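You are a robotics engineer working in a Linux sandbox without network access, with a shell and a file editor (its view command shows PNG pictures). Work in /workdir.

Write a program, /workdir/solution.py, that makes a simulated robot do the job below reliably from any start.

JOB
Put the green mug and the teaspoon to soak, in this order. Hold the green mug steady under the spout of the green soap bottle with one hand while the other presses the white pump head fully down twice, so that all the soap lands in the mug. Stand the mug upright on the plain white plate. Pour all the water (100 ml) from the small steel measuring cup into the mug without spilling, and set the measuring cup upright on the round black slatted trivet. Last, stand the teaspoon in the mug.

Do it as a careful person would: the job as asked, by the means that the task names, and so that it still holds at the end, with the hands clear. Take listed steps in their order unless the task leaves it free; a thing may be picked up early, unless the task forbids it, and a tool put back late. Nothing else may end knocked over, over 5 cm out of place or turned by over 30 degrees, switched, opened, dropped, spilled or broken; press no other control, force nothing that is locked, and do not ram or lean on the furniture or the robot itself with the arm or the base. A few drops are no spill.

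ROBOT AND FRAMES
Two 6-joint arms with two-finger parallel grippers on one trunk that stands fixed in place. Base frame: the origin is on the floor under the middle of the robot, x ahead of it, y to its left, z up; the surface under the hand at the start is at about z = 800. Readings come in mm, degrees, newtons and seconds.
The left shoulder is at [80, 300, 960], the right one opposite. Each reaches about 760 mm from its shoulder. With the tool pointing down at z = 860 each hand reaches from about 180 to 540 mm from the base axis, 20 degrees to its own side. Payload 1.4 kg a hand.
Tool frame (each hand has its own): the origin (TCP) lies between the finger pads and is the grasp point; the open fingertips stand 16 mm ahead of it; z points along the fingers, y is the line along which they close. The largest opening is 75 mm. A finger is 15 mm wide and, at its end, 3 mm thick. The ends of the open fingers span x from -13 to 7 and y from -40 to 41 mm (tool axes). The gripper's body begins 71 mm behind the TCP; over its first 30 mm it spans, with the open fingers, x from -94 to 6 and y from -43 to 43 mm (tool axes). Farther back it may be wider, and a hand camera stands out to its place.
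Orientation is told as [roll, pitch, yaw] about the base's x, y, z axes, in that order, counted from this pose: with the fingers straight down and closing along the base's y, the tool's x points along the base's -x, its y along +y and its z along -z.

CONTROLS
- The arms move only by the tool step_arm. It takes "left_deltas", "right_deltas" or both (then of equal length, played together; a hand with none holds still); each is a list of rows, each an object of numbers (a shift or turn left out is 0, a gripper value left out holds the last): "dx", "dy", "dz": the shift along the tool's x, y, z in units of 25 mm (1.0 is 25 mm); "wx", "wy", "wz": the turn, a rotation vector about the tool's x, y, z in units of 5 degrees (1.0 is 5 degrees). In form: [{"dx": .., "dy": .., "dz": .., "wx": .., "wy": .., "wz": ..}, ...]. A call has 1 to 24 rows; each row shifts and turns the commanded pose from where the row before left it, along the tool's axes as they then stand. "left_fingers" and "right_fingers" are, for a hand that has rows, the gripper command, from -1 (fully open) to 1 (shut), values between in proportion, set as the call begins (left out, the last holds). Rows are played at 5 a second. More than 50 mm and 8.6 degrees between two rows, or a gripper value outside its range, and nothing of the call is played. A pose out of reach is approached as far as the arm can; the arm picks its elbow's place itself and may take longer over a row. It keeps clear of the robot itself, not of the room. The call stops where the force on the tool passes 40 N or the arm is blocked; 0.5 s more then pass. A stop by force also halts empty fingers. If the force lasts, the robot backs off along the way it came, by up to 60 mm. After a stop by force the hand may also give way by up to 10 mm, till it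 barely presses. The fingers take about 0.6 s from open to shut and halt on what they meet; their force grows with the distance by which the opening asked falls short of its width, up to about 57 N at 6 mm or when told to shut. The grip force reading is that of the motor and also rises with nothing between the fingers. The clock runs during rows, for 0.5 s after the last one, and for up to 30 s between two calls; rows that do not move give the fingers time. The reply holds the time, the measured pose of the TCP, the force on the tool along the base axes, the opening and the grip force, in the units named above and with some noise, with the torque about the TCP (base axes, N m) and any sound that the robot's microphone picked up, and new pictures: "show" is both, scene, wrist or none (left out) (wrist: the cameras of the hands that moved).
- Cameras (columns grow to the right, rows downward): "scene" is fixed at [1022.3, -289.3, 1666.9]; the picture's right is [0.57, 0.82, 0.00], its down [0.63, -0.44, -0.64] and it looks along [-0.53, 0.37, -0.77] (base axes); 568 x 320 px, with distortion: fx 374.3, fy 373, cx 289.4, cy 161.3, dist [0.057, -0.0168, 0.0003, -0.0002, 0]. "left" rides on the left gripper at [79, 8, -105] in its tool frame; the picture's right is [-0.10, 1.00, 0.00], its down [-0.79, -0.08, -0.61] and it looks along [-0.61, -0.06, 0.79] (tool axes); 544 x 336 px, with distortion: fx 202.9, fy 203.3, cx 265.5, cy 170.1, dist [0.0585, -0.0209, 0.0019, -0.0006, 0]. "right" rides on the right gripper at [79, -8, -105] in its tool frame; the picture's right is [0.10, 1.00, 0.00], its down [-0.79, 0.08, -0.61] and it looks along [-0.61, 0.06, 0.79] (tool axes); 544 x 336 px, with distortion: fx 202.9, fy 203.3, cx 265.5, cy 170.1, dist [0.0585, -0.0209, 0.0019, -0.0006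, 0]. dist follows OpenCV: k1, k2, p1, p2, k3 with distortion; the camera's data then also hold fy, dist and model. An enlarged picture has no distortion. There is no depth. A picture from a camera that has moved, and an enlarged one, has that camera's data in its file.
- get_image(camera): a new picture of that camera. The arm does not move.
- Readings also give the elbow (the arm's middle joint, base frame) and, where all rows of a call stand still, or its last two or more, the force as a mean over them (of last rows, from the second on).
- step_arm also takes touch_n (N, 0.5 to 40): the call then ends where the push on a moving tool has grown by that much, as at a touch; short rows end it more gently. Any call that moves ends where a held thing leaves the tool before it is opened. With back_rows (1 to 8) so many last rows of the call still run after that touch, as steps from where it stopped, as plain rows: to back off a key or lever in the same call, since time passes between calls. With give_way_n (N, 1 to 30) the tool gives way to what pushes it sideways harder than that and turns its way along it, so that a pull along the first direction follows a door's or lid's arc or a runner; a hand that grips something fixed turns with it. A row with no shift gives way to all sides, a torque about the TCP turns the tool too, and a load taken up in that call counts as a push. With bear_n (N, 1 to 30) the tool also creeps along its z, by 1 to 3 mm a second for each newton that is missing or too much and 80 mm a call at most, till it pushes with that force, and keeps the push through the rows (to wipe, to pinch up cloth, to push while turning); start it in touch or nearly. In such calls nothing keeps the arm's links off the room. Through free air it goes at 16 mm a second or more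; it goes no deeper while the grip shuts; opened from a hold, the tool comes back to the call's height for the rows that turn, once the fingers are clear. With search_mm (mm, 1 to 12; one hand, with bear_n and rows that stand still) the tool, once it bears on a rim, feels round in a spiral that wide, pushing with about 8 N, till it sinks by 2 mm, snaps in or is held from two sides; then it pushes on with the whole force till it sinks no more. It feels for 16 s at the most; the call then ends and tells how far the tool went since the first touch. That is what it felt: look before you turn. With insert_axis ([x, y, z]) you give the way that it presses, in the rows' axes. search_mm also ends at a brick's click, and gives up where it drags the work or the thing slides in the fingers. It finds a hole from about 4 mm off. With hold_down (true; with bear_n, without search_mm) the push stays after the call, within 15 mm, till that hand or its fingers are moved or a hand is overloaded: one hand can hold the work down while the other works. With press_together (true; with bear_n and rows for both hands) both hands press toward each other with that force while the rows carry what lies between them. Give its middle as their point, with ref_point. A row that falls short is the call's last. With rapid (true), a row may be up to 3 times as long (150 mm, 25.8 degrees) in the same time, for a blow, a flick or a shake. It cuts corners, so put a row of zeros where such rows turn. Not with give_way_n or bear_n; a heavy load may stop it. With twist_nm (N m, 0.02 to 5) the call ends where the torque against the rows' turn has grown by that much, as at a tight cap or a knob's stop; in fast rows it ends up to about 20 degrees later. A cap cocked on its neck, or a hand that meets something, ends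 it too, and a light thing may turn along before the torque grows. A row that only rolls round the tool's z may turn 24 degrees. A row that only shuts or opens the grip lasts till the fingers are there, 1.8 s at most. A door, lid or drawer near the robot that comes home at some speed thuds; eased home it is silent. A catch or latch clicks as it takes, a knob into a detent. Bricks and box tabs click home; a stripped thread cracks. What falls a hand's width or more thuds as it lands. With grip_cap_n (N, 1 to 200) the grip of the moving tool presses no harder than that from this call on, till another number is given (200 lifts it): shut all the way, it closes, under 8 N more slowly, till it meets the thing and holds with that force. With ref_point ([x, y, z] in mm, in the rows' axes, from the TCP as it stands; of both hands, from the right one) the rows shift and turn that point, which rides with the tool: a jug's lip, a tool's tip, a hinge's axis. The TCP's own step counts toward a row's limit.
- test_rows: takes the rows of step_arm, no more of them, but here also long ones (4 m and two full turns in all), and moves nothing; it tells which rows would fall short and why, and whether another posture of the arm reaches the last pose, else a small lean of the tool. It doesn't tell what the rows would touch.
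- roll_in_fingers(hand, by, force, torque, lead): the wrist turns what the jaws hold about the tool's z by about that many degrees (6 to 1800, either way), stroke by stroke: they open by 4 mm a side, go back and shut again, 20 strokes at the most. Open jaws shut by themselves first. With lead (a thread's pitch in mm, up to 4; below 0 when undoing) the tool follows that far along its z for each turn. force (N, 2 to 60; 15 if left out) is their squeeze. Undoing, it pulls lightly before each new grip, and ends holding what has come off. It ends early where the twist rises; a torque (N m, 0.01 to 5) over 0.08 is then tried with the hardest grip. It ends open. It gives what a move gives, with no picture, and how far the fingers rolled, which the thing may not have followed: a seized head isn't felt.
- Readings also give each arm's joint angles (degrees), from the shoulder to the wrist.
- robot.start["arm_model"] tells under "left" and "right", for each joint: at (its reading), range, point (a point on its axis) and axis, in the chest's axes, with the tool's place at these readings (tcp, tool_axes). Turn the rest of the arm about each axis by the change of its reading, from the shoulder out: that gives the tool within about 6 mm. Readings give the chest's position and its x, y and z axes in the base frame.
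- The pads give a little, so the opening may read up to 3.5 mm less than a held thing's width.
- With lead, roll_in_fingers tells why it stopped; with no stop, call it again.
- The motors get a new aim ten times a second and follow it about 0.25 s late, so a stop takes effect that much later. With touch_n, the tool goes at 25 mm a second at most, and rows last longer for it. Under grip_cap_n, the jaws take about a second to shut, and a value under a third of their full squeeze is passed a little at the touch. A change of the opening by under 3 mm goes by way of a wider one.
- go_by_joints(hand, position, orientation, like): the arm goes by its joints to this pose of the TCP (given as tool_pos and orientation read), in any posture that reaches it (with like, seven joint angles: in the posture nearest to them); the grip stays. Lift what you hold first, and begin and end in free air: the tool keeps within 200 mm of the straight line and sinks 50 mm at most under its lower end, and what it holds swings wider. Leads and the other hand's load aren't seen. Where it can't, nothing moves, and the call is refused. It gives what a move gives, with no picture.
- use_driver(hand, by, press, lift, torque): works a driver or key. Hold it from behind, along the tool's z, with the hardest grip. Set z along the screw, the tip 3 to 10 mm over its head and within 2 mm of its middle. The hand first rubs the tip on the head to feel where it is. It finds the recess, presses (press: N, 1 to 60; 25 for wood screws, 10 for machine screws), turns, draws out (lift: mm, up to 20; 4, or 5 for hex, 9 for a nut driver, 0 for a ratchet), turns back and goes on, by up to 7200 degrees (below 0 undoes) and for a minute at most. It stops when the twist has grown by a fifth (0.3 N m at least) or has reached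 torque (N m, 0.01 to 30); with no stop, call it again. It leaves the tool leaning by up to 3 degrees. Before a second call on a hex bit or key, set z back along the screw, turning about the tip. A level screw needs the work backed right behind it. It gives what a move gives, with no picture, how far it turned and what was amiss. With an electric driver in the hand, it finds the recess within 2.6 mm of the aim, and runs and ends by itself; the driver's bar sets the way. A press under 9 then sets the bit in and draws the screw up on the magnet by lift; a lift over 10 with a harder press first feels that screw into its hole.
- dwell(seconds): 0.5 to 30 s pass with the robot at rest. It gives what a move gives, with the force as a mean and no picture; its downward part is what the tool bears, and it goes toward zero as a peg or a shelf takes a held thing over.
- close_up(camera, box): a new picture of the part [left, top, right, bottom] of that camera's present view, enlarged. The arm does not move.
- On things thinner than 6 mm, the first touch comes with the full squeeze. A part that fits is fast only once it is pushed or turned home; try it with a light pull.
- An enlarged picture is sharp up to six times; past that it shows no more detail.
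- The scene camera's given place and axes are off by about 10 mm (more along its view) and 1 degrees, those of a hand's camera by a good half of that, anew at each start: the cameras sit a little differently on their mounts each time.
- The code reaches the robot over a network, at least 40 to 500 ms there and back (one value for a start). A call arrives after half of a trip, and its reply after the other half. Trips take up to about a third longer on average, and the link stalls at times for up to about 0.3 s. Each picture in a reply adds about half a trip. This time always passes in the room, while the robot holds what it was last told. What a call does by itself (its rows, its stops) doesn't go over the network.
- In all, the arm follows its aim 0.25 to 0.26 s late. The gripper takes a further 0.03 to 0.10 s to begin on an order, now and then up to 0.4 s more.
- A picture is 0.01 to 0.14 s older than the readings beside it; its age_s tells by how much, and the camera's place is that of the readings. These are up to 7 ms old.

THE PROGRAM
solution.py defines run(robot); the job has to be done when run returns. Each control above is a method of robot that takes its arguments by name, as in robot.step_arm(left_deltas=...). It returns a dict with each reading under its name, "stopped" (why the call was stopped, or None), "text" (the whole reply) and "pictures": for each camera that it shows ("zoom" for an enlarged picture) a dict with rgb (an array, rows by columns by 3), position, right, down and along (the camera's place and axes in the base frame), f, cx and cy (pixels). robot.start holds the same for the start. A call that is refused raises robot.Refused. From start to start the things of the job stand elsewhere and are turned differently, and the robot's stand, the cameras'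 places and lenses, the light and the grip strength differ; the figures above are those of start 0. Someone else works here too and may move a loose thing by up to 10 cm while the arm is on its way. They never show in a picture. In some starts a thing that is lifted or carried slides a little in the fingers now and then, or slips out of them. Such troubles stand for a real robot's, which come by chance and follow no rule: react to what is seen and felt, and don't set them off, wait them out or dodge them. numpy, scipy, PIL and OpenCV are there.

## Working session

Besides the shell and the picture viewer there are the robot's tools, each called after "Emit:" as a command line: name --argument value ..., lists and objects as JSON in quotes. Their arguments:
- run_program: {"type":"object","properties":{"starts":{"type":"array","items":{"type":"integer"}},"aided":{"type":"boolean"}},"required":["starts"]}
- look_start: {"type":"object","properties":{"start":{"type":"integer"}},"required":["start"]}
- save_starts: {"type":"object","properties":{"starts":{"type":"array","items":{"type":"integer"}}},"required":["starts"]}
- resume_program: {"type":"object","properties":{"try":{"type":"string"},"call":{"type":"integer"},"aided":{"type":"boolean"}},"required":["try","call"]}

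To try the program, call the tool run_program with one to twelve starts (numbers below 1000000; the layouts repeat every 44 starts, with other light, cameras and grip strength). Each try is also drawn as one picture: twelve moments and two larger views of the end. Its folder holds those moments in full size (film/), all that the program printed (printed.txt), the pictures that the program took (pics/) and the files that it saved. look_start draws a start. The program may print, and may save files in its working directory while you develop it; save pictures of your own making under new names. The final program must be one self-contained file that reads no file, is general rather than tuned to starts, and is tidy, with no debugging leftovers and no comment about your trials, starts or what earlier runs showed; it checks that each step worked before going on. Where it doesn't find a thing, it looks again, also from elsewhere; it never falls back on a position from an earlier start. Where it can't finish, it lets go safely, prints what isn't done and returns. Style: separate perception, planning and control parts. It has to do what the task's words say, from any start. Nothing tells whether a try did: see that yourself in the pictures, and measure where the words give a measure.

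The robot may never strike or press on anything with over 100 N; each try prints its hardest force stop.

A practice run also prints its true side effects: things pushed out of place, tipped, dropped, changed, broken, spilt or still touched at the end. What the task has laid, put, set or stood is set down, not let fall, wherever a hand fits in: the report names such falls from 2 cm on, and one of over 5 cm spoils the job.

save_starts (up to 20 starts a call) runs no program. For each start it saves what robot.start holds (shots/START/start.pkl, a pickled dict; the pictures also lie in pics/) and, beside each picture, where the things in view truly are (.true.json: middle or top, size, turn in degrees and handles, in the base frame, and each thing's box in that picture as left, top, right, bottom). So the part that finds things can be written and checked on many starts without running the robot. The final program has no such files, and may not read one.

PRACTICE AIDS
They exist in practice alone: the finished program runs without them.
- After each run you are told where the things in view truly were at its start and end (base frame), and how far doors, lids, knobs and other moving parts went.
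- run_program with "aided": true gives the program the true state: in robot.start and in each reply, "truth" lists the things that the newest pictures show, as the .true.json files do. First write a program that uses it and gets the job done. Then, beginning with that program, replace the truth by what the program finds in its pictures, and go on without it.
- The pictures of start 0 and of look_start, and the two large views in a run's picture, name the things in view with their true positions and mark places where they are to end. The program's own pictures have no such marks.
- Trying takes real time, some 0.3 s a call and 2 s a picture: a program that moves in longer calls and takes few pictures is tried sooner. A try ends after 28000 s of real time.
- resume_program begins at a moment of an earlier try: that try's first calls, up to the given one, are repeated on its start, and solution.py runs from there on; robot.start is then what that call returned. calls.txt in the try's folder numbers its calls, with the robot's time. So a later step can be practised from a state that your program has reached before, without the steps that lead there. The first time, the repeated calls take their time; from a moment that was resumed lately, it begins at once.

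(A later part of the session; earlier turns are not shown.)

```bash
cd /workdir && cat src/c_planning.py
```

```text
from b_perception import *  # dev-only

# ======================================================================================
# PLANNING: free space, routes, grasps and the order of moves
# ======================================================================================

LEVER = np.array([10.0, 10.0, 7.5, 4.2, 3.2, 2.5])
HOVER = 50.0
NARROW = 20.0
PUMP_FORCE = 16.0
CLEAR_HEIGHT = 1090.0


def posture(side, x, y, z, heading, tilt):
    """Joint angles for a pose of the left tool, or for its mirror image."""
    return backward(pointing([x, y * SIGN[side], z], heading * SIGN[side], tilt), side)


PARK = {side: posture(side, 230, 430, 1130, 35, 45) for side in SIDES}
SURVEY = {side: [posture(side, *pose) for pose in ((270, 370, 1090, 20, 24), (270, 280, 1090, -10, 24), (250, 160, 1090, -40, 24))]
          for side in SIDES}


def travel(first, last):
    """About how far the arm's parts move between two postures."""
    return length((last - first) * LEVER)


def raised(poses, height):
    return shift(np.multiply.outer(height, UP)) @ poses


def descents(poses):
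    """For each pose, the way straight down to it."""
    return raised(poses[:, None], np.linspace(HOVER, 0.0, 3))


def combinations(*choices):
    return [grid.ravel() for grid in np.meshgrid(*[np.asarray(c, float) for c in choices], indexing="ij")]


def shortfall(values, plenty):
    return (1.0 - np.clip(values / plenty, 0.0, 1.0)) ** 2


def sphere_gap(these, those):
    return (cdist(these[:, :3], those[:, :3]) - those[:, 3]).min(1) - these[:, 3]


class Space:
    """Where one arm can go among the things and the other arm, as the belief has them."""

    FAR = 60.0

    def __init__(self, belief, table, side, without=(), hollow=(), other_arm=True, floor=TABLE_Z):
        self.side, self.table, self.floor = side, table, floor
        self.base, self.offset = belief.base(side), belief.model_joints(side) - belief.joints[side]
        self.drums, self.clouds = [("mast", MAST, False)], []
        for name in belief.anchor:
            if name not in without and belief.holder.get(name) != side:
                pose, solid = belief.pose(name), SOLIDS[name]
                x, y, z = pose[:3, 3]
                self.drums += [(name, (x, y, radius, z + bottom, z + top), name in hollow) for radius, bottom, top in solid.drums]
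                self.clouds += [(name, move_beads(pose, solid.beads))] if len(solid.beads) else []
        if other_arm:
            other = other_side(side)
            self.clouds += [("arm", move_beads(belief.base(other), part))
                            for part in arm_parts(belief.model_joints(other), other, belief.opening[other])]

    def joints(self, tools):
        """What the joints should read for the tool truly to be at these poses."""
        return backward(inverse(self.base) @ tools, self.side) - self.offset

    def tool(self, joints):
        return self.base @ forward(joints + self.offset, self.side)

    def arm(self, joints, opening):
        return [move_beads(self.base, part) for part in arm_parts(joints + self.offset, self.side, opening)]

    def gaps(self, spheres, ignore=()):
        """How far each sphere is from the nearest thing, leaving the table aside."""
        flat = spheres.reshape(-1, 4)
        x, y, z, radii = np.ascontiguousarray(flat.T, np.float32)
        gap = np.minimum(self.table.clutter_distance(flat), length(np.maximum(np.abs(flat[:, :3] - BEAM_MIDDLE) - BEAM_HALF, 0.0)))
        for name, (cx, cy, radius, bottom, top), hollow in self.drums:
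            near = np.flatnonzero((np.abs(x - cx) < radius + self.FAR + radii) & (np.abs(y - cy) < radius + self.FAR + radii))
            if name not in ignore and len(near):
                out, over = np.hypot(x[near] - cx, y[near] - cy) - radius, np.maximum(bottom - z[near], z[near] - top)
                out = np.abs(out + 2.0) - 2.0 if hollow else out
                distance = np.hypot(np.maximum(out, 0.0), np.maximum(over, 0.0)) + np.minimum(np.maximum(out, over), 0.0)
                gap[near] = np.minimum(gap[near], distance)
        gap = gap - radii
        for name, cloud in self.clouds:
            low, high = (cloud[:, :3] - cloud[:, 3:]).min(0) - self.FAR, (cloud[:, :3] + cloud[:, 3:]).max(0) + self.FAR
            near = np.flatnonzero((y > low[1] - radii) & (y < high[1] + radii) & (z > low[2] - radii) & (z < high[2] + radii)
                                  & (x > low[0] - radii) & (x < high[0] + radii))
            if name not in ignore and len(near):
                gap[near] = np.minimum(gap[near], sphere_gap(flat[near], cloud))
        return np.minimum(gap, self.FAR).reshape(spheres.shape[:-1])

    def clearance(self, joints, opening, load=None, ignore=(), touching=False):
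        """The smallest gap of the arm and its load (beads in the tool's frame) in each posture.

        The load, or else the fingers, may meet the things in ignore; with touching, both may meet the table.
        """
        if len(joints) > 1500:
            return np.concatenate([self.clearance(part, opening, load, ignore, touching) for part in np.array_split(joints, 2)])
        parts = self.arm(joints, opening)
        gap = np.minimum(self.gaps(np.concatenate(parts[:2], 1), ignore if load is None else ()).min(1),
                         self.gaps(np.concatenate(parts[2:], 1)).min(1))
        hand = np.concatenate(parts[2 * touching:5], 1)
        if load is not None:
            carried = move_beads(self.tool(joints), load)
            gap = np.minimum(gap, self.gaps(carried, ignore).min(1))
            hand = hand if touching else np.concatenate([hand, carried], 1)
        gap = np.minimum(gap, (hand[..., 2] - hand[..., 3]).min(1) - self.floor)
        own = np.concatenate([parts[-1], np.tile(np.r_[arm_root(self.side) - 35.0 * UP, 65.0], (len(joints), 1, 1))], 1)
        hand = hand[:, ::2, None]
        return np.minimum(gap, (length(hand[..., :3] - own[:, None, :, :3]) - hand[..., 3] - own[:, None, :, 3]).min((1, 2)))

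    def strain(self, paths, opening, load=None, ignore=()):
        """A cost for each path of tool poses that grows near joint limits and obstacles."""
        joints = self.joints(paths)
        room = np.minimum(joint_room(joints), np.nan_to_num(0.6 * (joints[..., 2] - 20.0))).min(-1)
        able = (room > 1.0) & (np.abs(np.diff(joints, axis=-2)).max((-1, -2), initial=0.0) < 70.0)
        costs = np.full(len(paths), np.inf)
        if able.any():
            gap = self.clearance(joints[able].reshape(-1, 6), opening, load, ignore, True).reshape(able.sum(), -1).min(1)
            costs[able] = np.where(gap > 3.0, 3.0 * shortfall(room[able], 22.0) + 4.0 * shortfall(gap, 30.0), np.inf)
        return costs


def load_beads(name, hold):
    """A held thing's beads in the tool's frame; hold is the tool's pose in the thing's frame."""
    return move_beads(inverse(hold), SOLIDS[name].filled())


class Router:
    """Finds a way between two postures, as legs that are straight in the joints.

    A held vessel is kept level. The margin to obstacles tapers toward ends that lie closer to them.
    """

    MARGINS, TAPER, STEP = (26.0, 14.0, 7.0), 0.16, 20.0

    def __init__(self, space, opening, name=None, hold=None):
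        self.space, self.opening = space, opening
        self.load = None if name is None else load_beads(name, hold)
        self.up = hold[2, :3] if name in ("mug", "cup") else None
        self.rng = np.random.default_rng(1)

    def _level(self, joints):
        if self.up is None:
            return joints
        tools = self.space.tool(joints)
        up = tools[:, :3, :3] @ self.up
        axis = np.cross(up, UP)
        sine = length(axis)[:, None] + 1e-9
        angles = np.degrees(np.arctan2(sine, up[:, 2:])) * ramp(travel(joints, self.ends[0]), 0.0, 120.0)[:, None]
        tools[:, :3, :3] = twist(np.c_[0 * axis, axis / sine * angles])[:, :3, :3] @ tools[:, :3, :3]
        return self.space.joints(tools)

    def _legs(self, firsts, lasts):
        firsts, lasts = np.broadcast_arrays(np.atleast_2d(firsts), np.atleast_2d(lasts))
        counts = 2 + np.int32(travel(firsts, lasts) / self.STEP)
        cuts = np.cumsum(counts)
        joints = self._level(np.vstack([np.linspace(a, b, n) for a, b, n in zip(firsts, lasts, counts)]))
        joints[cuts - counts], joints[cuts - 1] = firsts, lasts
        return np.split(joints, cuts[:-1])

    def _free(self, joints):
        free = joint_room(joints) > min(joint_room(self.ends).min(), 1.0) - 0.5
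        if free.any():
            needed = np.minimum((self.end_gaps - 1.5 + self.TAPER * travel(joints[free, None], self.ends)).min(1), self.margin)
            free[free] = self.space.clearance(joints[free], self.opening, self.load) >= needed
        return free

    def _passable(self, firsts, lasts):
        legs = self._legs(firsts, lasts)
        passable = np.array([travel(leg[1:], leg[:-1]).max() < 3.5 * self.STEP for leg in legs])
        for part in (slice(2, None, 4), slice(None)):
            checked = [leg[part] if len(leg) > 4 else leg for leg, ok in zip(legs, passable) if ok]
            if checked:
                cuts = np.cumsum([0] + [len(leg) for leg in checked[:-1]])
                passable[passable] = np.logical_and.reduceat(self._free(np.vstack(checked)), cuts)
        return passable

    def _samples(self, count, width):
        share = np.clip(self.rng.uniform(-0.4, 1.4, (count, 1)), 0.0, 1.0)
        scatter = width * self.rng.uniform(0.1, 1.0, (count, 1)) * self.rng.standard_normal((count, 6)) / np.sqrt(LEVER * 10.0)
        tools = self.space.tool(self.ends[0] + share * (self.ends[1] - self.ends[0]) + scatter)
        tools = raised(tools, self.rng.uniform(0.0, 1.0, count) ** 2 * 220.0)
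        joints = self.space.joints(tools[(tools[:, 0, 3] > 140.0) & (tools[:, 2, 3] < 1300.0)])
        joints = self._level(joints[joint_room(joints) > -20.0])
        return joints[self._free(joints)][:100]

    def _waypoints(self):
        """Grow a tree from each end till some posture can be reached from both."""
        trees = [[[end]] for end in self.ends]
        for width in (150.0, 220.0, 120.0, 300.0, 200.0, 400.0, 250.0, 300.0):
            nodes, grown = self._samples(500, width), []
            if not len(nodes):
                continue
            for tree in trees:
                tips = np.array([branch[-1] for branch in tree])
                parents = (travel(nodes[:, None], tips) + [60.0 * len(branch) for branch in tree]).argmin(1)
                grown.append({i: tree[parents[i]] + [nodes[i]] for i in np.flatnonzero(self._passable(tips[parents], nodes))})
                tree += grown[-1].values()
            ways = [np.array(grown[0][i] + grown[1][i][-2::-1]) for i in grown[0] if i in grown[1]]
            if ways:
                return min(ways, key=lambda way: travel(way[1:], way[:-1]).sum())
        return None

    def route(self, start, goal):
        """The legs of a way from start to goal, or None."""
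        self.ends = np.array([start, goal])
        self.end_gaps = self.space.clearance(self.ends, self.opening, self.load)
        for self.margin in self.MARGINS:
            way = self.ends if self._passable(start, goal)[0] else self._waypoints()
            if way is not None:
                break
        else:
            return None
        legs = []
        while len(way) > 1:
            skip = 1 + np.flatnonzero(np.r_[True, self._passable(way[0], way[2:]) if len(way) > 2 else []]).max()
            legs, way = legs + self._legs(way[0], way[skip]), way[skip:]
        return legs


def way_up(space, joints, opening, height):
    """Legs that lift an empty hand out from among the things, stepping aside first where that helps."""
    start, facing = space.tool(joints), turn("z", joints[0])
    tilts, heights = np.arange(0.0, 60.0, 1.5), np.linspace(start[2, 3], max(height, start[2, 3] + 10.0), 16)
    attitudes = facing @ turn("y", -tilts) @ inverse(facing) @ shift(-start[:3, 3]) @ start
    best = (-np.inf, None)
    for aside in [np.zeros(3)] + [way * direction(azimuth) for way in (20.0, 40.0, 70.0) for azimuth in np.arange(0.0, 360.0, 30.0)]:
        first = space.joints(between(start, shift(aside) @ start, 6))
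        places = start[:3, 3] + aside + np.outer(heights - start[2, 3], UP)
        options = space.joints(shift(places)[:, None] @ attitudes)
        able = (joint_room(options) > min(joint_room(joints), 2.0) - 0.5) & (options[..., 2] > min(joints[2], 28.0) - 0.5)
        rise = options[np.arange(len(heights)), np.maximum.accumulate(able.argmax(1))]
        path = np.vstack([first, rise])
        if able.any(1).all() and (joint_room(path) > -1.5).all():
            gaps = space.clearance(path, opening)
            gone = np.r_[0.0, np.cumsum(length(np.diff(space.tool(path)[:, :3, 3], axis=0)))]
            merit = np.minimum(gaps - np.minimum(gaps[0] + 0.6 * gone, 30.0), 0.0).min() - 0.05 * length(aside)
            best = max(best, (merit, [first, rise] if aside.any() else [rise]), key=lambda pair: pair[0])
    return best[1]


def viewpoints(space, belief, target, earlier=()):
    """Postures from which a hand's camera has a near and open view of a point, the best first."""
    side, rng = space.side, np.random.default_rng(len(earlier))
    heading, tilt, distance, u, v = rng.uniform([-80, 0, 200, -0.6, -0.6], [80, 55, 480, 0.6, -0.2], (1500, 5)).T
    attitudes = pointing(np.zeros(3), azimuth_of(target - arm_root(side)) + heading, tilt)
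    rays = np.c_[u, v, np.ones_like(u)]
    seen = carry(belief.mount[side], rays * (distance / length(rays))[:, None])
    tools = shift(target - (attitudes[:, :3, :3] @ seen[..., None])[..., 0]) @ attitudes
    eyes = (tools @ belief.mount[side])[:, :3, 3]
    costs = space.strain(tools[:, None], NARROW) + distance / 100.0
    able = np.flatnonzero(np.isfinite(costs))
    if not len(able):
        return []
    joints, costs, eyes = space.joints(tools[able]), costs[able], eyes[able]
    toward = (eyes - target) / distance[able, None]
    line = target + toward[:, None] * np.arange(70.0, 200.0, 20.0)[:, None]
    costs += 3.0 * shortfall(space.gaps(np.concatenate([line, 0 * line[..., :1]], -1)).min(1), 25.0)
    costs += 3.0 * shortfall(toward[:, 2], 0.8) + travel(joints, belief.joints[side]) / 1000.0
    for eye in earlier:
        costs += 4.0 * shortfall(length(toward - (eye - target) / length(eye - target)), 0.8)
    costs[space.clearance(joints, NARROW) < 30.0] = np.inf
    return [(costs[i], joints[i]) for i in np.argsort(costs)[:4] if np.isfinite(costs[i])]


@dataclass(eq=False)
class Grasp:
    """A way to hold a thing. Poses are the tool's in the thing's frame: as meant, and as it has come to be."""
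    meant: np.ndarray
    opening: float
    widths: tuple
    cost: float = 0.0
    wobbles: np.ndarray = field(default_factory=lambda: np.eye(4)[None])
    wobble_costs: np.ndarray = field(default_factory=lambda: np.zeros(1))
    hold: np.ndarray = None

    def __post_init__(self):
< truncated lines 288-297 >
...[Grasp(pointing([67, 0, 70], 180, 67), 44, (9, 19), 0.3)]
    handle += [Grasp(pointing([66, 0, 66], 0, tilt), 44, (9, 19), 1.0) for tilt in (0, 15)]
    return handle + [Grasp(pointing(37 * direction(azimuth) + 88 * UP, azimuth + way, tilt), 34, (2, 16), cost)
                     for azimuth in np.arange(60.0, 301.0, 30.0) for way in (90, -90)
                     for tilt, cost in ((15, 1.0), (32, 0.7), (45, 0.5), (58, 0.7))]


def cup_grasps():
    return [Grasp(pointing([along, 0, 49.5], heading, tilt), 44, (13, 22), cost) for along, heading, tilt, cost in
            ((76, 180, 0, 0.4), (76, 180, 15, 0.2), (74, 180, 28, 0), (74, 180, 40, 0), (74, 180, 50, 0), (88, 180, 50, 0.3),
             (88, 180, 59, 0.4), (66, 0, 0, 0.4), (66, 0, 15, 0.4), (66, 0, 28, 0.4), (66, 0, 40, 0.6))]


def spoon_grasps():
    """The fingertips go down to the table. Jaws may slope the more, the higher the handle lies where they take it."""
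    grasps = []
    for along, steepest, cost in ((72.0, 9.0, 0.0), (86.0, 6.0, 0.3), (48.0, 24.0, 0.3)):
        slope, skew = combinations(np.linspace(-steepest, steepest, 5), (0, 10, -10, 20, -20))
        wobbles = raised(shift([along, 0, 0]), 0.18 * np.abs(slope)) @ turn("z", skew) @ turn("x", slope) @ shift([-along, 0, 0])
        for heading, tilt in zip(*combinations((0, 180), (0, 15, 30, 43))):
            hold = pointing([along, 0, 0], heading, tilt) @ shift([-6.0 * min(tilt / 15.0, 1.0), 0, -16])
            grasps.append(Grasp(hold, 26, (0.6, 10), cost, wobbles, 1.5 * (slope / steepest) ** 2 + (skew / 18.0) ** 2))
    return grasps


def spoon_holds(grasp, width):
    """Poses of the spoon in the tool's frame: flat as it lay or, between narrow jaws, rolled onto either edge."""
    if width > 3.3:
        return inverse(grasp.meant)[None]
    along = carry(grasp.meant, [0.0, 0.0, 16.0])[0]
    heights = np.interp([along - 6.0, along, along + 6.0], SPOON_HANDLE[:, 0], SPOON_HANDLE[:, 2])
    gripped = shift([along, 0.0, heights[1]]) @ turn("y", np.degrees(np.arctan2(heights[0] - heights[2], 12.0)))
    rolled = shift([along, 0.0, max(heights[1] - 2.0, 5.0)]) @ turn("y", 7.0) @ turn("x", [90.0, -90.0]) @ inverse(gripped)
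    return inverse(grasp.meant) @ rolled


GRASPS = {"mug": mug_grasps(), "cup": cup_grasps(), "spoon": spoon_grasps()}


@dataclass
class Station:
    """The ways in which a held thing can do one step: for each, a few of its poses and a cost."""
    name: str
    paths: np.ndarray
    costs: np.ndarray
    meets: tuple = ()
    lets_go: bool = True

    def hold(self, grasp):
        """The spoon is laid on the table as it was taken, however it has turned in the fingers."""
        return grasp.meant if self.name == "spoon" and not self.meets else grasp.hold

    def rate(self, space, grasp):
        opening, hold = grasp.opening if self.lets_go else grasp.widths[1], self.hold(grasp)
        return self.costs + space.strain(self.paths @ hold, opening, load_beads(self.name, hold), self.meets)

    def only(self, way):
        return Station(self.name, self.paths[[way]], np.zeros(1), self.meets, self.lets_go)


def seat_station(belief, name, support):
    """Stand a thing on a support, near its middle and with its handle away from the spoon."""
    centre = belief.pose(support)[:3, 3]
    limit = {"plate": 22.0, "trivet": 40.0}[support]
    homeward = [azimuth_of(arm_root(side) - centre) for side in SIDES]
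    places = np.vstack([np.zeros(3)] + [share * limit * direction(way) for way in homeward for share in (0.5, 1.0)])
    place, yaw = combinations(range(len(places)), np.arange(0.0, 360.0, 15.0))
    offsets = places[place.astype(int)]
    seats = standing(*(centre + offsets)[:, :2].T, yaw, TABLE_Z + PROFILES[support][1][0])
    costs = 0.8 * (length(offsets) / limit) ** 2
    if "spoon" in belief.anchor:
        handle_ends = carry(seats, SOLIDS[name].beads[:, :3].max(0))
        costs += 8.0 * shortfall(length((handle_ends - carry(belief.pose("spoon"), [70.0, 0.0, 0.0]))[:, :2]), 150.0)
    return Station(name, descents(seats), costs, (support,))


def spare_station(belief, space, name):
    """Lay a thing down on bare table, to take it up in another way."""
    spots = space.table.spots()
    room = np.minimum(space.table.room(spots), space.gaps(np.c_[spots, np.full((len(spots), 2), [TABLE_Z + 15.0, 0.0])]) + 15.0)
    distances = np.array([length(spots - arm_root(side)[:2]) for side in SIDES])
    able = (room > 68.0) & (np.abs(shoulder_distance(spots) - 450.0) < 190.0)
    spots = spots[able][peaks(spots[able], -distances.max(0)[able], 55.0, 9 if name == "mug" else 14)]
    spot, yaw = combinations(range(len(spots)), np.arange(0.0, 360.0, 30.0 if name == "mug" else 15.0))
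    seats = standing(*spots[spot.astype(int)].T, yaw)
    if name == "spoon":
        seats = seats @ shift([-50.0, 0, 0])
        seats = seats[space.table.room(carry(seats, np.array([SPOON_TIP, SPOON_HANDLE[-1]]))).min(1) > 35.0]
    return Station(name, descents(seats), np.zeros(len(seats)))


def pouring(mug, angles, heading, lip, swing):
    """Poses of the cup as it tips, with its lip close over the middle of the mug."""
    tip, past_middle = np.radians(np.clip(angles, 0.1, 90.0)), 3.0
    height = MUG_HEIGHT + 9.0 + np.minimum(CUP_HEIGHT * np.cos(tip), (MUG_RADIUS + past_middle) / np.tan(tip))
    heading = heading + swing * np.asarray(angles) / 100.0
    return (shift(mug[:3, 3] + past_middle * direction(heading) + np.multiply.outer(height, UP)) @ turn("z", heading)
            @ turn("y", angles) @ turn("z", -lip) @ shift(-CUP_RADIUS * direction(lip) - CUP_HEIGHT * UP))


class PourStation(Station):
    LAST_ANGLE = 104.0
    WAYS = np.array(combinations(np.arange(0.0, 360.0, 15.0), (70, 90, 110, 130, 155, 180, 205, 230, 250, 270, 290), (0, 35, -35))).T

    def __init__(self, belief):
        angles = np.linspace(0.0, self.LAST_ANGLE, 5)
        paths = pouring(belief.pose("mug"), angles, *self.WAYS.T[..., None])
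        super().__init__("cup", paths, 0.4 * np.abs(self.WAYS[:, 2]) / 35.0, ("mug",), False)


def spoon_station(belief):
    """Lower the spoon into the mug, bowl first, leaning a little or not at all."""
    lean, toward, spin, drop = combinations((0, 11, 22), np.arange(0.0, 360.0, 45.0), np.arange(0.0, 360.0, 20.0), (3, 13))
    lean, toward, spin, drop = (values[(lean > 0) | (toward == 0)] for values in (lean, toward, spin, drop))
    tips = belief.pose("mug")[:3, 3] + np.outer(MUG_FLOOR + drop, UP) - 0.62 * lean[:, None] * direction(toward)
    attitudes = turn("z", toward) @ turn("y", lean - 90.0) @ turn("x", spin) @ shift(-SPOON_TIP)
    above = belief.pose("mug")[:3, 3] + (MUG_HEIGHT + 22.0) * UP
    mouth = belief.pose("mug")[:3, 3] + (MUG_HEIGHT - 35.0) * UP
    paths = np.stack([shift(above) @ attitudes, shift(mouth) @ attitudes, shift(tips) @ attitudes], 1)
    return Station("spoon", paths, 0.5 * (lean / 22.0) ** 2 + 0.08 * drop, ("mug", "plate"))


def soap_paths(belief):
    """Poses of the mug before the spout and under it, and their costs."""
    bottle = belief.pose("bottle")
    aside, height, yaw = combinations((0, 8, -8, 15, -15), (24, 13), np.arange(0.0, 360.0, 12.0))
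    holds = bottle @ standing(87.0, aside, yaw, height)
    return np.stack([shift(15.0 * bottle[:3, 0] + 5.0 * UP) @ holds, holds], 1), (aside / 11.0) ** 2 + 0.8 * (height < 20)


def press_paths(belief):
    """Tool poses with the fingertips over the pump head, on it, and at the end of its stroke."""
    top = carry(belief.pose("bottle"), PUMP_TOP)
    heading, tilt, short = combinations(np.arange(0.0, 360.0, 6.0), (20, 35, 48, 58, 66, 74, 82, 90), (0, 6))
    heading, tilt, short = (values[(tilt > 80) | (short == 0) & ((tilt > 70) | (heading % 12 == 0))] for values in (heading, tilt, short))
    touch = pointing(top - short[:, None] * direction(heading), heading, tilt) @ shift(-FINGERTIP)
    return np.stack([raised(touch, 25.0), touch, raised(touch, -PUMP_STROKE)], 1), ((tilt - 50.0) / 35.0) ** 2 + 0.3 * short


def pressing_aim(joints, side, share=1.0):
    """The command under which the soft joints press the fingertips down."""
    return joints + joint_sag(joints, side, FINGERTIP, share * PUMP_FORCE)


def coarse(parts):
    """Fewer beads for the parts of an arm, in one list."""
    return np.vstack([part[..., ::3 if part.shape[-2] > 12 else 1, :].reshape(-1, 4) for part in parts])


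@dataclass
class Press:
    """One of the press_paths, with the beads that the arm sweeps through, and those of its command."""
    way: int
    cost: float
    body: np.ndarray
    command: np.ndarray

    def cost_beside(self, body, command):
        """The cost beside the other arm. The robot keeps the commands of its arms apart too."""
        gaps = np.array([sphere_gap(body, self.body).min() - 8.0, sphere_gap(command, self.command).min() + 2.0])
        return self.cost + 3.0 * shortfall(gaps, 40.0).sum() if gaps.min() > 0.0 else np.inf


def holder_beads(space, joints, grasp):
    """An arm with the mug in its hand as it truly stands, and the arm as it is commanded."""
    mug = move_beads(space.tool(joints), load_beads("mug", grasp.hold))
    return coarse(space.arm(joints, grasp.widths[1]) + [mug[:24], mug[24:36], mug[36:-2]]), coarse(arm_parts(joints, space.side, grasp.widths[1]))


class SoapStation(Station):
    """Hold the mug under the nozzle in such a way that the other hand can press the pump."""

    def __init__(self, planner):
        bottle = planner.belief.pose("bottle")
        super().__init__("mug", *soap_paths(planner.belief), (), False)
        self.stream = move_beads(bottle, beads([NOZZLE, NOZZLE - 60.0 * UP], 7, 4))
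        self.presses = {side: self._presses(planner, side) for side in SIDES}

    @staticmethod
    def _presses(planner, side):
        space = planner.space(side, without=("bottle", "mug"), other_arm=False)
        paths, costs = press_paths(planner.belief)
        costs = costs + space.strain(paths, 2.0) + 2.0 * np.nan_to_num(np.abs(space.joints(paths[:, -1])[:, 4])) / 90.0
        able, presses = np.flatnonzero(np.isfinite(costs)), []
        for way in able[peaks(carry(paths[able, 1], -WRIST_TO_TCP), -costs[able], 14.0, 60)]:
            joints = space.joints(paths[way])
            aims = pressing_aim(joints[-1], side, np.linspace(0.0, 1.0, 6))
            if joint_room(aims).min() > 1.0:
                presses.append(Press(way, costs[way], coarse(space.arm(joints[::2], 2.0)), coarse(arm_parts(aims, side, 2.0))))
        return presses

    def rate(self, space, grasp):
        costs, presses = super().rate(space, grasp), self.presses[other_side(space.side)]
        totals = np.full(len(costs), np.inf)
        for way in np.argsort(costs)[:40 * bool(presses)]:
            if costs[way] + presses[0].cost >= totals.min() + 0.3:
                break
            joints = space.joints(self.paths[way, -1] @ grasp.hold)
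            if sphere_gap(np.vstack(space.arm(joints, grasp.widths[1])), self.stream).min() > 12.0:
                holder = holder_beads(space, joints, grasp)
                for press in presses:
                    if costs[way] + press.cost < min(totals[way], totals.min() + 1.5):
                        totals[way] = min(totals[way], costs[way] + press.cost_beside(*holder))
        return totals


class Planner:
    """Chooses hands, grasps and places so that all the steps left for a thing can be done."""

    REGRASP = 3.0

    def __init__(self, belief, table):
        self.belief, self.table = belief, table
        self.letdowns = Counter()

    def space(self, side, **options):
        return Space(self.belief, self.table, side, **options)

    def _spaces(self, name):
        return {side: self.space(side, without=(name,), hollow=("mug",), other_arm=False) for side in SIDES}

    def _costs_ahead(self, name, stations, holds, spare=None):
        """What all steps cost from each hold on: if the next move is the first step, and if it is to lay the thing down."""
        spaces, picking = self._spaces(name), np.array([grasp.cost + self.letdowns[side, grasp] for side, grasp in holds])
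        if spare is not None:
            placing = np.array([spare.rate(spaces[side], grasp) for side, grasp in holds]).reshape(len(holds), -1)
        ahead, lying = np.zeros(len(holds)), None
        for station in stations[::-1]:
            doing = ahead + [station.rate(spaces[side], grasp).min() if np.isfinite(cost) else np.inf
                             for (side, grasp), cost in zip(holds, ahead)]
            ahead = doing
            for _ in range(0 if spare is None else 2):
                lying = self.REGRASP + (placing + (picking + ahead)[:, None]).min(0)
                ahead = np.minimum(doing, (placing + lying).min(1, initial=np.inf))
        return ahead, doing, None if spare is None else placing + lying

    def picks(self, name, stations):
        """Ways to take a thing up, the best first, as (side, grasp, tool pose)."""
        spaces, pose, options = self._spaces(name), self.belief.pose(name), []
        holds = [(side, grasp) for side in SIDES for grasp in GRASPS[name]]
        supports = () if on_table(pose) else tuple(PROFILES)
        for side, grasp in holds:
            tools = grasp.approaches(pose)
            costs = grasp.cost + grasp.wobble_costs + spaces[side].strain(descents(tools), grasp.opening, ignore=supports)
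            options.append((costs.min() + self.letdowns[side, grasp], tools[costs.argmin()]))
        taking = np.array([cost for cost, _ in options])
        able, totals = np.flatnonzero(np.isfinite(taking)), np.full(len(holds), np.inf)
        totals[able] = taking[able] + self._costs_ahead(name, stations, [holds[i] for i in able])[0]
        if len(able) and totals.min() > taking.min() + self.REGRASP + 1.5 * len(stations):
            totals = taking + self._costs_ahead(name, stations, holds, spare_station(self.belief, spaces["left"], name))[0]
        self.totals = np.sort(totals)  # dev-only
        return [(*holds[i], options[i][1]) for i in np.argsort(totals) if np.isfinite(totals[i])]

    def works(self, station, side, grasp):
        return np.isfinite(station.rate(self._spaces(station.name)[side], grasp)).any()

    def next_station(self, name, stations, side, grasp):
        """Where a held thing goes next, and what each way of that station costs."""
        space = self._spaces(name)[side]
        direct = self._costs_ahead(name, stations, [(side, grasp)])[0][0]
        self.totals = [direct]  # dev-only
        if direct > self.REGRASP + 1.5 * len(stations):
            spare = spare_station(self.belief, space, name)
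            holds = [(side, replace(grasp, cost=np.inf))] + [(hand, other) for hand in SIDES for other in GRASPS[name]]
            _, doing, laying = self._costs_ahead(name, stations, holds, spare)
            if laying[0].min(initial=np.inf) < doing[0] - 0.5:
                return spare, laying[0]
        return stations[0], stations[0].rate(space, grasp)
```

```bash
cd /workdir && sed -n 272,305p src/c_planning.py; echo ------; cat src/e_job.py
```

```text
    costs[space.clearance(joints, NARROW) < 30.0] = np.inf
    return [(costs[i], joints[i]) for i in np.argsort(costs)[:4] if np.isfinite(costs[i])]


@dataclass(eq=False)
class Grasp:
    """A way to hold a thing. Poses are the tool's in the thing's frame: as meant, and as it has come to be."""
    meant: np.ndarray
    opening: float
    widths: tuple
    cost: float = 0.0
    wobbles: np.ndarray = field(default_factory=lambda: np.eye(4)[None])
    wobble_costs: np.ndarray = field(default_factory=lambda: np.zeros(1))
    hold: np.ndarray = None

    def __post_init__(self):
        self.hold = self.meant if self.hold is None else self.hold

    def approaches(self, pose):
        """Tool poses from which the closing fingers get this hold on a thing."""
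        return pose @ self.wobbles @ self.meant


def mug_grasps():
    handle = [Grasp(pointing([64, 0, 68], 180, tilt), 44, (9, 19), cost) for tilt, cost in ((32, 0.3), (45, 0), (58, 0))]
    handle += [Grasp(pointing([67, 0, 70], 180, 67), 44, (9, 19), 0.3)]
    handle += [Grasp(pointing([66, 0, 66], 0, tilt), 44, (9, 19), 1.0) for tilt in (0, 15)]
    return handle + [Grasp(pointing(37 * direction(azimuth) + 88 * UP, azimuth + way, tilt), 34, (2, 16), cost)
                     for azimuth in np.arange(60.0, 301.0, 30.0) for way in (90, -90)
                     for tilt, cost in ((15, 1.0), (32, 0.7), (45, 0.5), (58, 0.7))]


def cup_grasps():
    return [Grasp(pointing([along, 0, 49.5], heading, tilt), 44, (13, 22), cost) for along, heading, tilt, cost in
------
from d_control import *  # dev-only

# ======================================================================================
# THE JOB
# ======================================================================================

NEEDED = ("bottle", "trivet", "mug", "plate", "cup", "spoon")
EMPTY_WEIGHT, WATER_WEIGHT = {"mug": 3.15, "cup": 0.8, "spoon": 0.2}, 1.0
SETTLING = {"mug": (2.5, 2.5, 1.5, 0.5, 0.5, 3.0), "cup": (2.5, 2.5, 1.5, 0.5, 0.5, 3.0), "spoon": (5.0, 9.0, 0.3, 0.5, 0.5, 7.0)}
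CENTRE_OF_MASS = {"mug": (4.0, 0.0, 45.0), "cup": (12.0, 0.0, 25.0), "spoon": (30.0, 0.0, 8.0)}


class Scout:
    """Moves the hands' cameras about to find the things and to keep track of them."""

    def __init__(self, robot, arms):
        self.robot, self.belief = robot, Belief(robot.start)
        self.sight = Sight(robot, self.belief)
        self.planner = Planner(self.belief, self.sight.table)
        self.mover = Mover(arms, self.planner)
        self.sure, self.last_place = set(), {}
        self.first_views = [View(side, [robot.start["pictures"][side]]) for side in SIDES]
        for view in self.first_views:
            self.sight.see_fingers(view)

    def leave_start(self):
        """Get both hands clear of the tall things that may stand right beside them."""
        for view in [self.sight.overview()] + self.first_views:
            self.sight.track_all(view)
            self.sight.find_missing(view, ("bottle", "mug", "roll", "trivet"))
        for side in SIDES:
            self.mover.arms[side].fingers(NARROW)
            self.mover.rise(side, CLEAR_HEIGHT)
        self.mover.floor = TABLE_Z + 235.0
        for side in SIDES:
            self.mover.park(side)

    def observe(self, view, names=Sight.ORDER, steady=()):
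        """Take in a view. What a hand's camera has seen is sure; what is gone from its place is not."""
        verdicts = self.sight.track_all(view, names, steady)
        for name, verdict in verdicts.items():
            if verdict is False or name in self.sight.turn_votes:
                self.sure.discard(name)
            elif verdict and view.camera != "scene":
                self.sure.add(name)
        return verdicts

    def survey(self):
        """Find the things and map the table, from the scene camera and from above with each hand."""
        sight, mover = self.sight, self.mover
        overview = sight.overview()
        sight.find_missing(overview, Sight.ORDER[:-1])
        sight.map_table(overview)
        sight.find_missing(overview, ("spoon",))
        mover.floor = TABLE_Z + 235.0
        for side in SIDES:
            for joints in SURVEY[side]:
                if mover.go(side, joints):
                    view = sight.hand_view(side)
                    self.observe(view)
                    sight.find_missing(view, NEEDED + ("roll",))
            mover.park(side)
        mover.floor = TABLE_Z
        sight.map_table(overview)

    def look_at(self, point, earlier):
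        """A view of a point from a free hand, from a new direction if possible."""
        options = [(cost, side, joints) for side in SIDES if self.mover.held(side) is None
                   for cost, joints in viewpoints(self.planner.space(side, other_arm=False), self.belief, point, earlier)]
        for _, side, joints in sorted(options, key=lambda option: option[0]):
            if self.mover.held(other_side(side)) is None:
                self.mover.park(other_side(side))
            if self.mover.go(side, joints):
                earlier.append(self.belief.camera(side)[:3, 3])
                return self.sight.hand_view(side)
        return None

    def places_to_search(self, name):
        spots = self.sight.table.spots()
        guess = self.last_place.get(name, np.array([520.0, 0.0, TABLE_Z]))
        return [np.r_[spots[i], TABLE_Z] for i in peaks(spots, -length(spots - guess[:2]), 170.0, 8)]

    def lose(self, name, decoy=False):
        """Forget where a thing was; with decoy, something else was taken for it."""
        self.last_place[name] = self.belief.pose(name)[:3, 3]
        if decoy:
            self.sight.decoys[name].append(self.last_place[name])
        self.belief.forget(name)
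        self.sight.turn_votes.pop(name, None)
        self.sure.discard(name)

    def locate(self, name):
        """Make sure of where a thing stands and how it is turned, looking from elsewhere if need be."""
        belief, earlier, searched, doubts = self.belief, [], 0, 0
        for _ in range(24):
            if name in self.sure or name in belief.holder:
                return
            if searched == 8:
                self.sight.decoys[name].clear()
            if name not in belief.anchor and searched % 4 == 0:
                for side in SIDES:
                    if self.mover.held(side) is None:
                        self.mover.park(side)
                self.sight.find_missing(self.sight.overview(), (name,))
            if name in belief.anchor:
                point = belief.pose(name)[:3, 3]
            else:
                places = self.places_to_search(name)
                point, searched = places[searched % len(places)], searched + 1
            view = self.look_at(point, earlier)
            if view is not None:
                self.sight.find_missing(view, (name,))
                verdict = self.observe(view).get(name, True)
                doubts = 0 if verdict else doubts + 1
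                if verdict is False or doubts > 2:
                    self.lose(name, decoy=True)
                    doubts = 0
        raise GiveUp(f"the {name} was not found")

    def spoon_stands(self):
        """Look for the spoon in the mug, from afar and then from near by."""
        mouth, earlier = carry(self.belief.pose("mug"), MUG_HEIGHT * UP), []
        for attempt in range(3):
            view = self.look_at(mouth, earlier) if attempt else self.sight.scene_view(mouth, 130.0)
            if view is not None and self.observe(view).get("mug") and self.sight.spoon_stands(view):
                return True
        return False

    def check(self, side, names):
        """Look at things with a hand's camera and with the scene camera; complain if one is not where it was.

        Returns the verdicts of the hand's camera.
        """
        belief = self.belief
        before = {name: belief.pose(name) for name in names if name not in belief.holder}
        near = self.observe(self.sight.hand_view(side))
        middle = np.mean([belief.pose(name)[:3, 3] for name in names], 0) + 40.0 * UP
        afar = self.observe(self.sight.scene_view(middle, 170.0), steady=[name for name in near if near[name] and name not in belief.holder])
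        for name, pose in before.items():
            if not near[name] and (afar[name] is False or near[name] is False and not afar[name]):
                self.lose(name)
                raise Trouble(f"the {name} is gone from its place")
            change = untwist(inverse(pose) @ belief.pose(name))
            if length(change[:2]) > 15.0 or name in self.sight.turn_votes or abs(change[5]) > 12.0 and len(MARKS[name][1]):
                raise Trouble(f"the {name} has been moved")
        return {name: near[name] for name in names}


@dataclass
class Step:
    """One step of the job: what it is, the thing in hand, what else it needs, its station and its action."""
    text: str
    thing: str
    needs: str
    station: callable
    action: callable


class Job:
    PATIENCE = 8

    def __init__(self, scout):
        self.scout, self.belief, self.sight = scout, scout.belief, scout.sight
        self.planner, self.mover, self.arms = scout.planner, scout.mover, scout.mover.arms
        self.side, self.grasp, self.taken_at, self.finished = None, None, None, []
        self.strokes, self.weight = 0, dict(EMPTY_WEIGHT, cup=EMPTY_WEIGHT["cup"] + WATER_WEIGHT)
        self.steps = [
            Step("soap in the mug", "mug", "bottle", lambda: SoapStation(self.planner), self.pump_soap),
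            Step("mug on the plate", "mug", "plate", lambda: seat_station(self.belief, "mug", "plate"), self.set_down),
            Step("water in the mug", "cup", "mug", lambda: PourStation(self.belief), self.pour),
            Step("measuring cup on the trivet", "cup", "trivet", lambda: seat_station(self.belief, "cup", "trivet"), self.set_down),
            Step("teaspoon in the mug", "spoon", "mug", lambda: spoon_station(self.belief), self.stand_spoon),
        ]

    # ---- The order of things ----

    def run(self):
        troubles = 0
        while self.steps:
            try:
                if troubles:
                    self.recover()
                self.do_step()
                self.review()
                troubles = 0
            except Trouble as trouble:
                print(f"{self.steps[0].text}: {trouble}")
                self.planner.letdowns[self.side, self.grasp] += 0.5
                troubles += 1
                if troubles > self.PATIENCE:
                    raise GiveUp(str(trouble)) from trouble

    def do_step(self):
        """Do the next step, taking its thing up, or laying it down to take it in a better way, as needed."""
        step, name = self.steps[0], self.steps[0].thing
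        ahead = [later for later in self.steps if later.thing == name]
        for side in SIDES:
            if self.mover.held(side) not in (None, name):
                self.put_away(side)
        for _ in range(8):
            for needed in [name] + [later.needs for later in ahead]:
                self.scout.locate(needed)
            stations = [later.station() for later in ahead]
            if name not in self.belief.holder:
                self.take(name, stations)
                continue
            side = self.belief.holder[name]
            station, costs = self.planner.next_station(name, stations, side, self.present_grasp(name))
            way = self.bring(side, station, costs, (step.needs,) if station is stations[0] else ())
            if way is None:
                self.put_away(side)
                self.planner.letdowns[side, self.grasp] += 3.0
                raise Trouble(f"the {name} cannot be brought to its place")
            if station is stations[0]:
                step.action(side, step.station, way)
                self.finished.append(self.steps.pop(0))
                return
            self.set_down(side, lambda: station, way)
        raise Trouble(f"no hold on the {name} serves")

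    def seated(self, name, support):
        offset = (self.belief.pose(name) - self.belief.pose(support))[:2, 3]
        return length(offset) < SOLIDS[support].drums[0][0] - 45.0

    def review(self):
        """Take a step up again if its thing no longer stands on its support."""
        if not self.steps:
            self.scout.observe(self.sight.overview())
        for step in [step for step in self.finished if step.needs in PROFILES]:
            if {step.thing, step.needs} <= self.belief.anchor.keys() and not self.seated(step.thing, step.needs):
                self.finished.remove(step)
                self.steps.insert(0, step)
                raise Trouble(f"the {step.thing} has left the {step.needs}")

    def recover(self):
        """Find out what the hands still hold and get the empty ones clear."""
        for side, arm in self.arms.items():
            name = self.mover.held(side)
            if name is not None and not self.has_grip(side):
                self.scout.lose(name)
                arm.load = 0.0
            if self.mover.held(side) is None:
                if arm.opening < NARROW - 2.0:
                    arm.fingers(NARROW)
                self.mover.rise(side, min(self.belief.tool(side)[2, 3] + HOVER, 1020.0))
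        self.review()

    def wind_up(self):
        """Set down whatever is still held and clear the hands."""
        for side in SIDES:
            name = self.mover.held(side)
            try:
                if name is not None and self.has_grip(side):
                    self.put_away(side)
                self.mover.park(side)
            except Trouble as trouble:
                print(f"clearing the {side} hand: {trouble}")

    # ---- Taking, bringing and setting down ----

    def hold(self, name):
        return inverse(self.belief.local(name))

    def present_grasp(self, name):
        return replace(self.grasp, hold=self.hold(name))

    def tool_for(self, station, pose):
        """The tool's pose that brings the held thing to a pose of a station."""
        return pose @ station.hold(self.present_grasp(station.name))

    def has_grip(self, side):
        return self.grasp.widths[0] <= self.arms[side].opening <= self.grasp.widths[1]

    def check_grip(self, side):
        if not self.has_grip(side):
            raise Trouble(f"the {self.mover.held(side)} is no longer in the fingers")

    def reach_over(self, name, stations):
        """Bring an open hand over a thing. Returns the hand, the grasp and the tool's pose for it in the thing's frame."""
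        for side, grasp, tool in self.planner.picks(name, stations)[:8]:
            relative = inverse(self.belief.pose(name)) @ tool
            self.mover.park(other_side(side))
            if abs(self.arms[side].opening - grasp.opening) > 3.0:
                self.arms[side].fingers(grasp.opening)
            if self.mover.go_to(side, raised(tool, HOVER), lambda: self.scout.check(side, (name,))):
                return side, grasp, relative
        self.scout.sure.discard(name)
        raise Trouble(f"no hand gets at the {name}")

    def take(self, name, stations):
        belief, mover = self.belief, self.mover
        side, self.grasp, relative = self.reach_over(name, stations)
        self.side, arm, lowest = side, self.arms[side], 9.0 if name == "spoon" else 0.0
        if self.scout.check(side, (name,))[name] is False:
            self.scout.lose(name, decoy=True)
            raise Trouble(f"this is not the {name}")
        for height in (HOVER - 8.0, lowest):
            mover.aim(side, raised(belief.pose(name) @ relative, height))
            self.scout.check(side, (name,))
        mover.aim(side, raised(belief.pose(name) @ relative, lowest))
        if name == "spoon":
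            arm.load_point = FINGERTIP
            mover.glide(side, belief.pose(name) @ relative, 0.2, load=-1.8)
        arm.fingers(0.0)
        if not self.has_grip(side):
            arm.fingers(self.grasp.opening)
            mover.glide(side, raised(mover.goal(side), HOVER), load=0.0)
            self.scout.sure.discard(name)
            raise Trouble(f"the fingers missed the {name}")
        off = untwist(inverse(relative) @ inverse(belief.pose(name)) @ belief.tool(side))
        hold = self.grasp.meant @ twist(off * [1, 0, 1, 0, 1, 0] * (name != "spoon"))
        belief.hold(name, side, inverse(hold), [3.0, 2.0, 3.0, 3.0, 3.0, 4.0])
        self.lift(side, name)

    def lift(self, side, name):
        mover, start = self.mover, self.mover.goal(side)
        self.taken_at = start
        if name != "spoon":
            self.arms[side].load_point = carry(self.belief.local(name), CENTRE_OF_MASS[name])
        mover.glide(side, raised(start, 4.0), 0.2, load=self.weight[name])
        mover.glide(side, raised(start, mover.headroom(side, start)), 0.3)
        self.check_grip(side)
        if name == "spoon":
            views = [self.sight.hand_view(side), self.sight.scene_view(self.belief.pose(name)[:3, 3], 150.0)]
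            self.sight.choose_hold(views, name, spoon_holds(self.grasp, self.arms[side].opening), [4.0, 1.5, 4.0, 6.0, 7.0, 6.0])
        self.scout.check(side, (name,))

    def bring(self, side, station, costs, watched=()):
        """Carry the held thing to the start of one of a station's ways, and tell which, if any."""
        self.mover.park(other_side(side))
        watch = (lambda: self.scout.check(side, watched)) if watched else None
        for way in np.argsort(costs)[:6]:
            if np.isfinite(costs[way]) and self.mover.go_to(side, self.tool_for(station, station.paths[way, 0]), watch):
                self.check_grip(side)
                return way
        return None

    def confirm(self, side, station, way, names):
        """Look at the held thing, which is named first, and at others; make sure that the way still works."""
        self.scout.check(side, names)
        if not self.planner.works(station().only(way), side, self.present_grasp(names[0])):
            raise Trouble(f"the {names[0]} needs another way")

    def put_away(self, side):
        """Lay the held thing on bare table, or else where it was taken."""
        name = self.mover.held(side)
        space = self.planner.space(side, other_arm=False)
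        origin = Station(name, descents(self.taken_at[None] @ inverse(self.grasp.meant)), np.zeros(1))
        for place in (spare_station(self.belief, space, name), origin):
            way = self.bring(side, place, place.rate(space, self.present_grasp(name)))
            if way is not None:
                return self.set_down(side, lambda: place, way)
        raise Trouble(f"there is no place for the {name}")

    def set_down(self, side, station, way):
        belief, mover, arm = self.belief, self.mover, self.arms[side]
        name, supports = station().name, station().meets
        self.confirm(side, station, way, (name,) + supports)
        mover.aim(side, self.tool_for(station(), raised(station().paths[way, -1], 30.0)))
        self.scout.check(side, (name,) + supports)
        seat = station().paths[way, -1]
        if name == "spoon":
            mover.glide(side, self.tool_for(station(), raised(seat, 4.0)), 0.2)
        else:
            mover.aim(side, self.tool_for(station(), raised(seat, 8.0)), 0.3)
            mover.glide(side, self.tool_for(station(), raised(seat, -3.0)), 0.1, load=-1.0)
        self.check_grip(side)
        level = seat[2, 3] if supports else TABLE_Z
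        belief.define(name, lambda x: stood_up(belief.pose(name, x), level), SETTLING[name])
        mover.glide(side, mover.goal(side), load=0.0)
        arm.fingers(self.grasp.opening)
        mover.glide(side, raised(mover.goal(side), HOVER + 3.0))
        self.scout.sure.discard(name)
        if not supports:
            self.scout.observe(self.sight.hand_view(side))
        for support in supports:
            self.scout.check(side, (name, support))
            if not self.seated(name, support):
                raise Trouble(f"the {name} is not on the {support}")

    # ---- Soap ----

    def hold_under_nozzle(self, side, way, end=-1):
        self.mover.aim(side, soap_paths(self.belief)[0][way, end] @ self.hold("mug"), 0.3)

    def pump_soap(self, side, station, way):
        presser = other_side(side)
        self.confirm(side, station, way, ("mug", "bottle"))
        self.hold_under_nozzle(side, way)
        self.scout.check(side, ("mug", "bottle"))
        presses = self.reach_pump(presser, station())
        press = next(presses)
        while self.strokes < 2:
            for height in (20.0, 9.0):
                self.scout.check(presser, ("mug", "bottle"))
                self.mover.aim(presser, raised(press_paths(self.belief)[0][press, 1], height), 0.3)
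            self.catch_the_stream(side, way)
            path = press_paths(self.belief)[0][press]
            if self.arms[presser].can_stroke(self.mover.space(presser).joints(path[-1])):
                self.press_pump(presser, path)
            else:
                press = next(presses)
        self.sight.rest(3.0)
        self.mover.park(presser)
        self.hold_under_nozzle(side, way, 0)

    def reach_pump(self, side, station):
        """Bring shut fingers over the pump head, in one way after another that leaves room for the other arm."""
        holder, presses = other_side(side), station.presses[side]
        beside = holder_beads(self.planner.space(holder), self.arms[holder].goal, self.present_grasp("mug"))
        costs = np.array([press.cost_beside(*beside) for press in presses])
        self.arms[side].fingers(0.0, 20.0)
        for i in np.argsort(costs)[:min(np.isfinite(costs).sum(), 6)]:
            if self.mover.go_to(side, press_paths(self.belief)[0][presses[i].way, 0]):
                yield presses[i].way
        raise Trouble("the free hand does not get at the pump")

    def catch_the_stream(self, side, way):
        """Make sure that the nozzle is well inside the mouth of the mug."""
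        for _ in range(3):
            self.scout.check(side, ("mug", "bottle"))
            self.check_grip(side)
            mouths = carry(np.array([self.belief.pose("mug"), soap_paths(self.belief)[0][way, -1]]), MUG_HEIGHT * UP)
            if length((mouths[0] - mouths[1])[:2]) < 5.0:
                return
            self.hold_under_nozzle(side, way)
        raise Trouble("the mug does not stay under the nozzle")

    def on_pump(self, side, touch):
        """Whether the head bears the fingertips, whose command lies below it."""
        off = carry(self.belief.tool(side), FINGERTIP) - carry(touch, FINGERTIP)
        return abs(off[2]) < 10.0 and length(off[:2]) < 13.0

    def press_pump(self, side, path):
        arm, (above, touch, _) = self.arms[side], path
        arm.load_point = FINGERTIP
        self.mover.glide(side, raised(touch, -1.0), 0.1)
        self.mover.glide(side, raised(touch, -2.0), 0.2, load=-17.0 / arm.softness())
        borne = self.on_pump(side, touch)
        if borne:
            self.strokes += 1
            arm.stroke(self.mover.space(side).joints(raised(self.belief.tool(side), -PUMP_STROKE)))
            if not self.on_pump(side, touch):
                print("the fingers left the pump head during a stroke")
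        self.mover.glide(side, touch, 0.3, load=0.0)
        self.mover.glide(side, above, 0.3)
        if not borne:
            raise Trouble("the fingers missed the pump head")

    # ---- Water ----

    def pour(self, side, station, way):
        belief, mover = self.belief, self.mover

        def tipping(first, last):
            return pouring(belief.pose("mug"), np.linspace(first, last, 20), *PourStation.WAYS[way]) @ self.hold("cup")

        self.confirm(side, station, way, ("cup", "mug"))
        mover.aim(side, raised(tipping(0.0, 0.0)[0], 10.0))
        self.scout.check(side, ("cup", "mug"))
        mover.sweep(side, tipping(0.0, 22.0))
        self.arms[side].settle()
        self.scout.check(side, ("cup", "mug"))
        mover.aim(side, tipping(22.0, 22.0)[0])
        self.check_grip(side)
        mover.sweep(side, tipping(22.0, PourStation.LAST_ANGLE), 1.0, EMPTY_WEIGHT["cup"])
        self.sight.rest(2.0)
        self.scout.observe(self.sight.hand_view(side), ("cup",))
        emptied = lean_of(belief.pose("cup")) > 92.0
        self.sight.rest(2.0)
        mover.sweep(side, np.concatenate([tipping(PourStation.LAST_ANGLE, 0.0), raised(tipping(0.0, 0.0)[:1], 20.0)]), 0.8)
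        if not emptied:
            raise Trouble("the cup did not tip far enough")
        self.weight.update(cup=EMPTY_WEIGHT["cup"], mug=EMPTY_WEIGHT["mug"] + WATER_WEIGHT)

    # ---- Spoon ----

    def lower_spoon(self, side, station, way):
        self.confirm(side, station, way, ("spoon", "mug"))
        self.mover.aim(side, raised(station().paths[way, 0], -8.0) @ self.hold("spoon"))
        self.confirm(side, station, way, ("spoon", "mug"))
        above, mouth, inside = station().paths[way] @ self.hold("spoon")
        self.mover.aim(side, raised(above, -10.0))
        self.mover.aim(side, mouth, 0.3)
        self.mover.glide(side, inside, 0.2)

    def stand_spoon(self, side, station, way):
        mover, above = self.mover, self.mover.goal(side)
        try:
            self.lower_spoon(side, station, way)
        except Trouble:
            if self.has_grip(side):
                mover.glide(side, above)
                raise
        self.arms[side].fingers(self.grasp.opening)
        self.scout.lose("spoon")
        mover.back_off(side)
        mover.park(side)
        if not self.scout.spoon_stands():
            raise Trouble("the spoon is not seen in the mug")


def run(robot):
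    arms = {side: Arm(robot, side) for side in SIDES}
    scout = Scout(robot, arms)
    job = Job(scout)
    try:
        scout.leave_start()
        scout = Scout(robot, arms)
        scout.sight.rest(0.5)
        job = Job(scout)
        scout.survey()
        for name in NEEDED:
            with suppress(GiveUp):
                scout.locate(name)
        job.run()
    except (Trouble, GiveUp, robot.Refused) as reason:
        print(f"Giving up: {reason}")
    job.wind_up()
    print("Not done: " + ", ".join(step.text for step in job.steps) if job.steps else "All done.")
```

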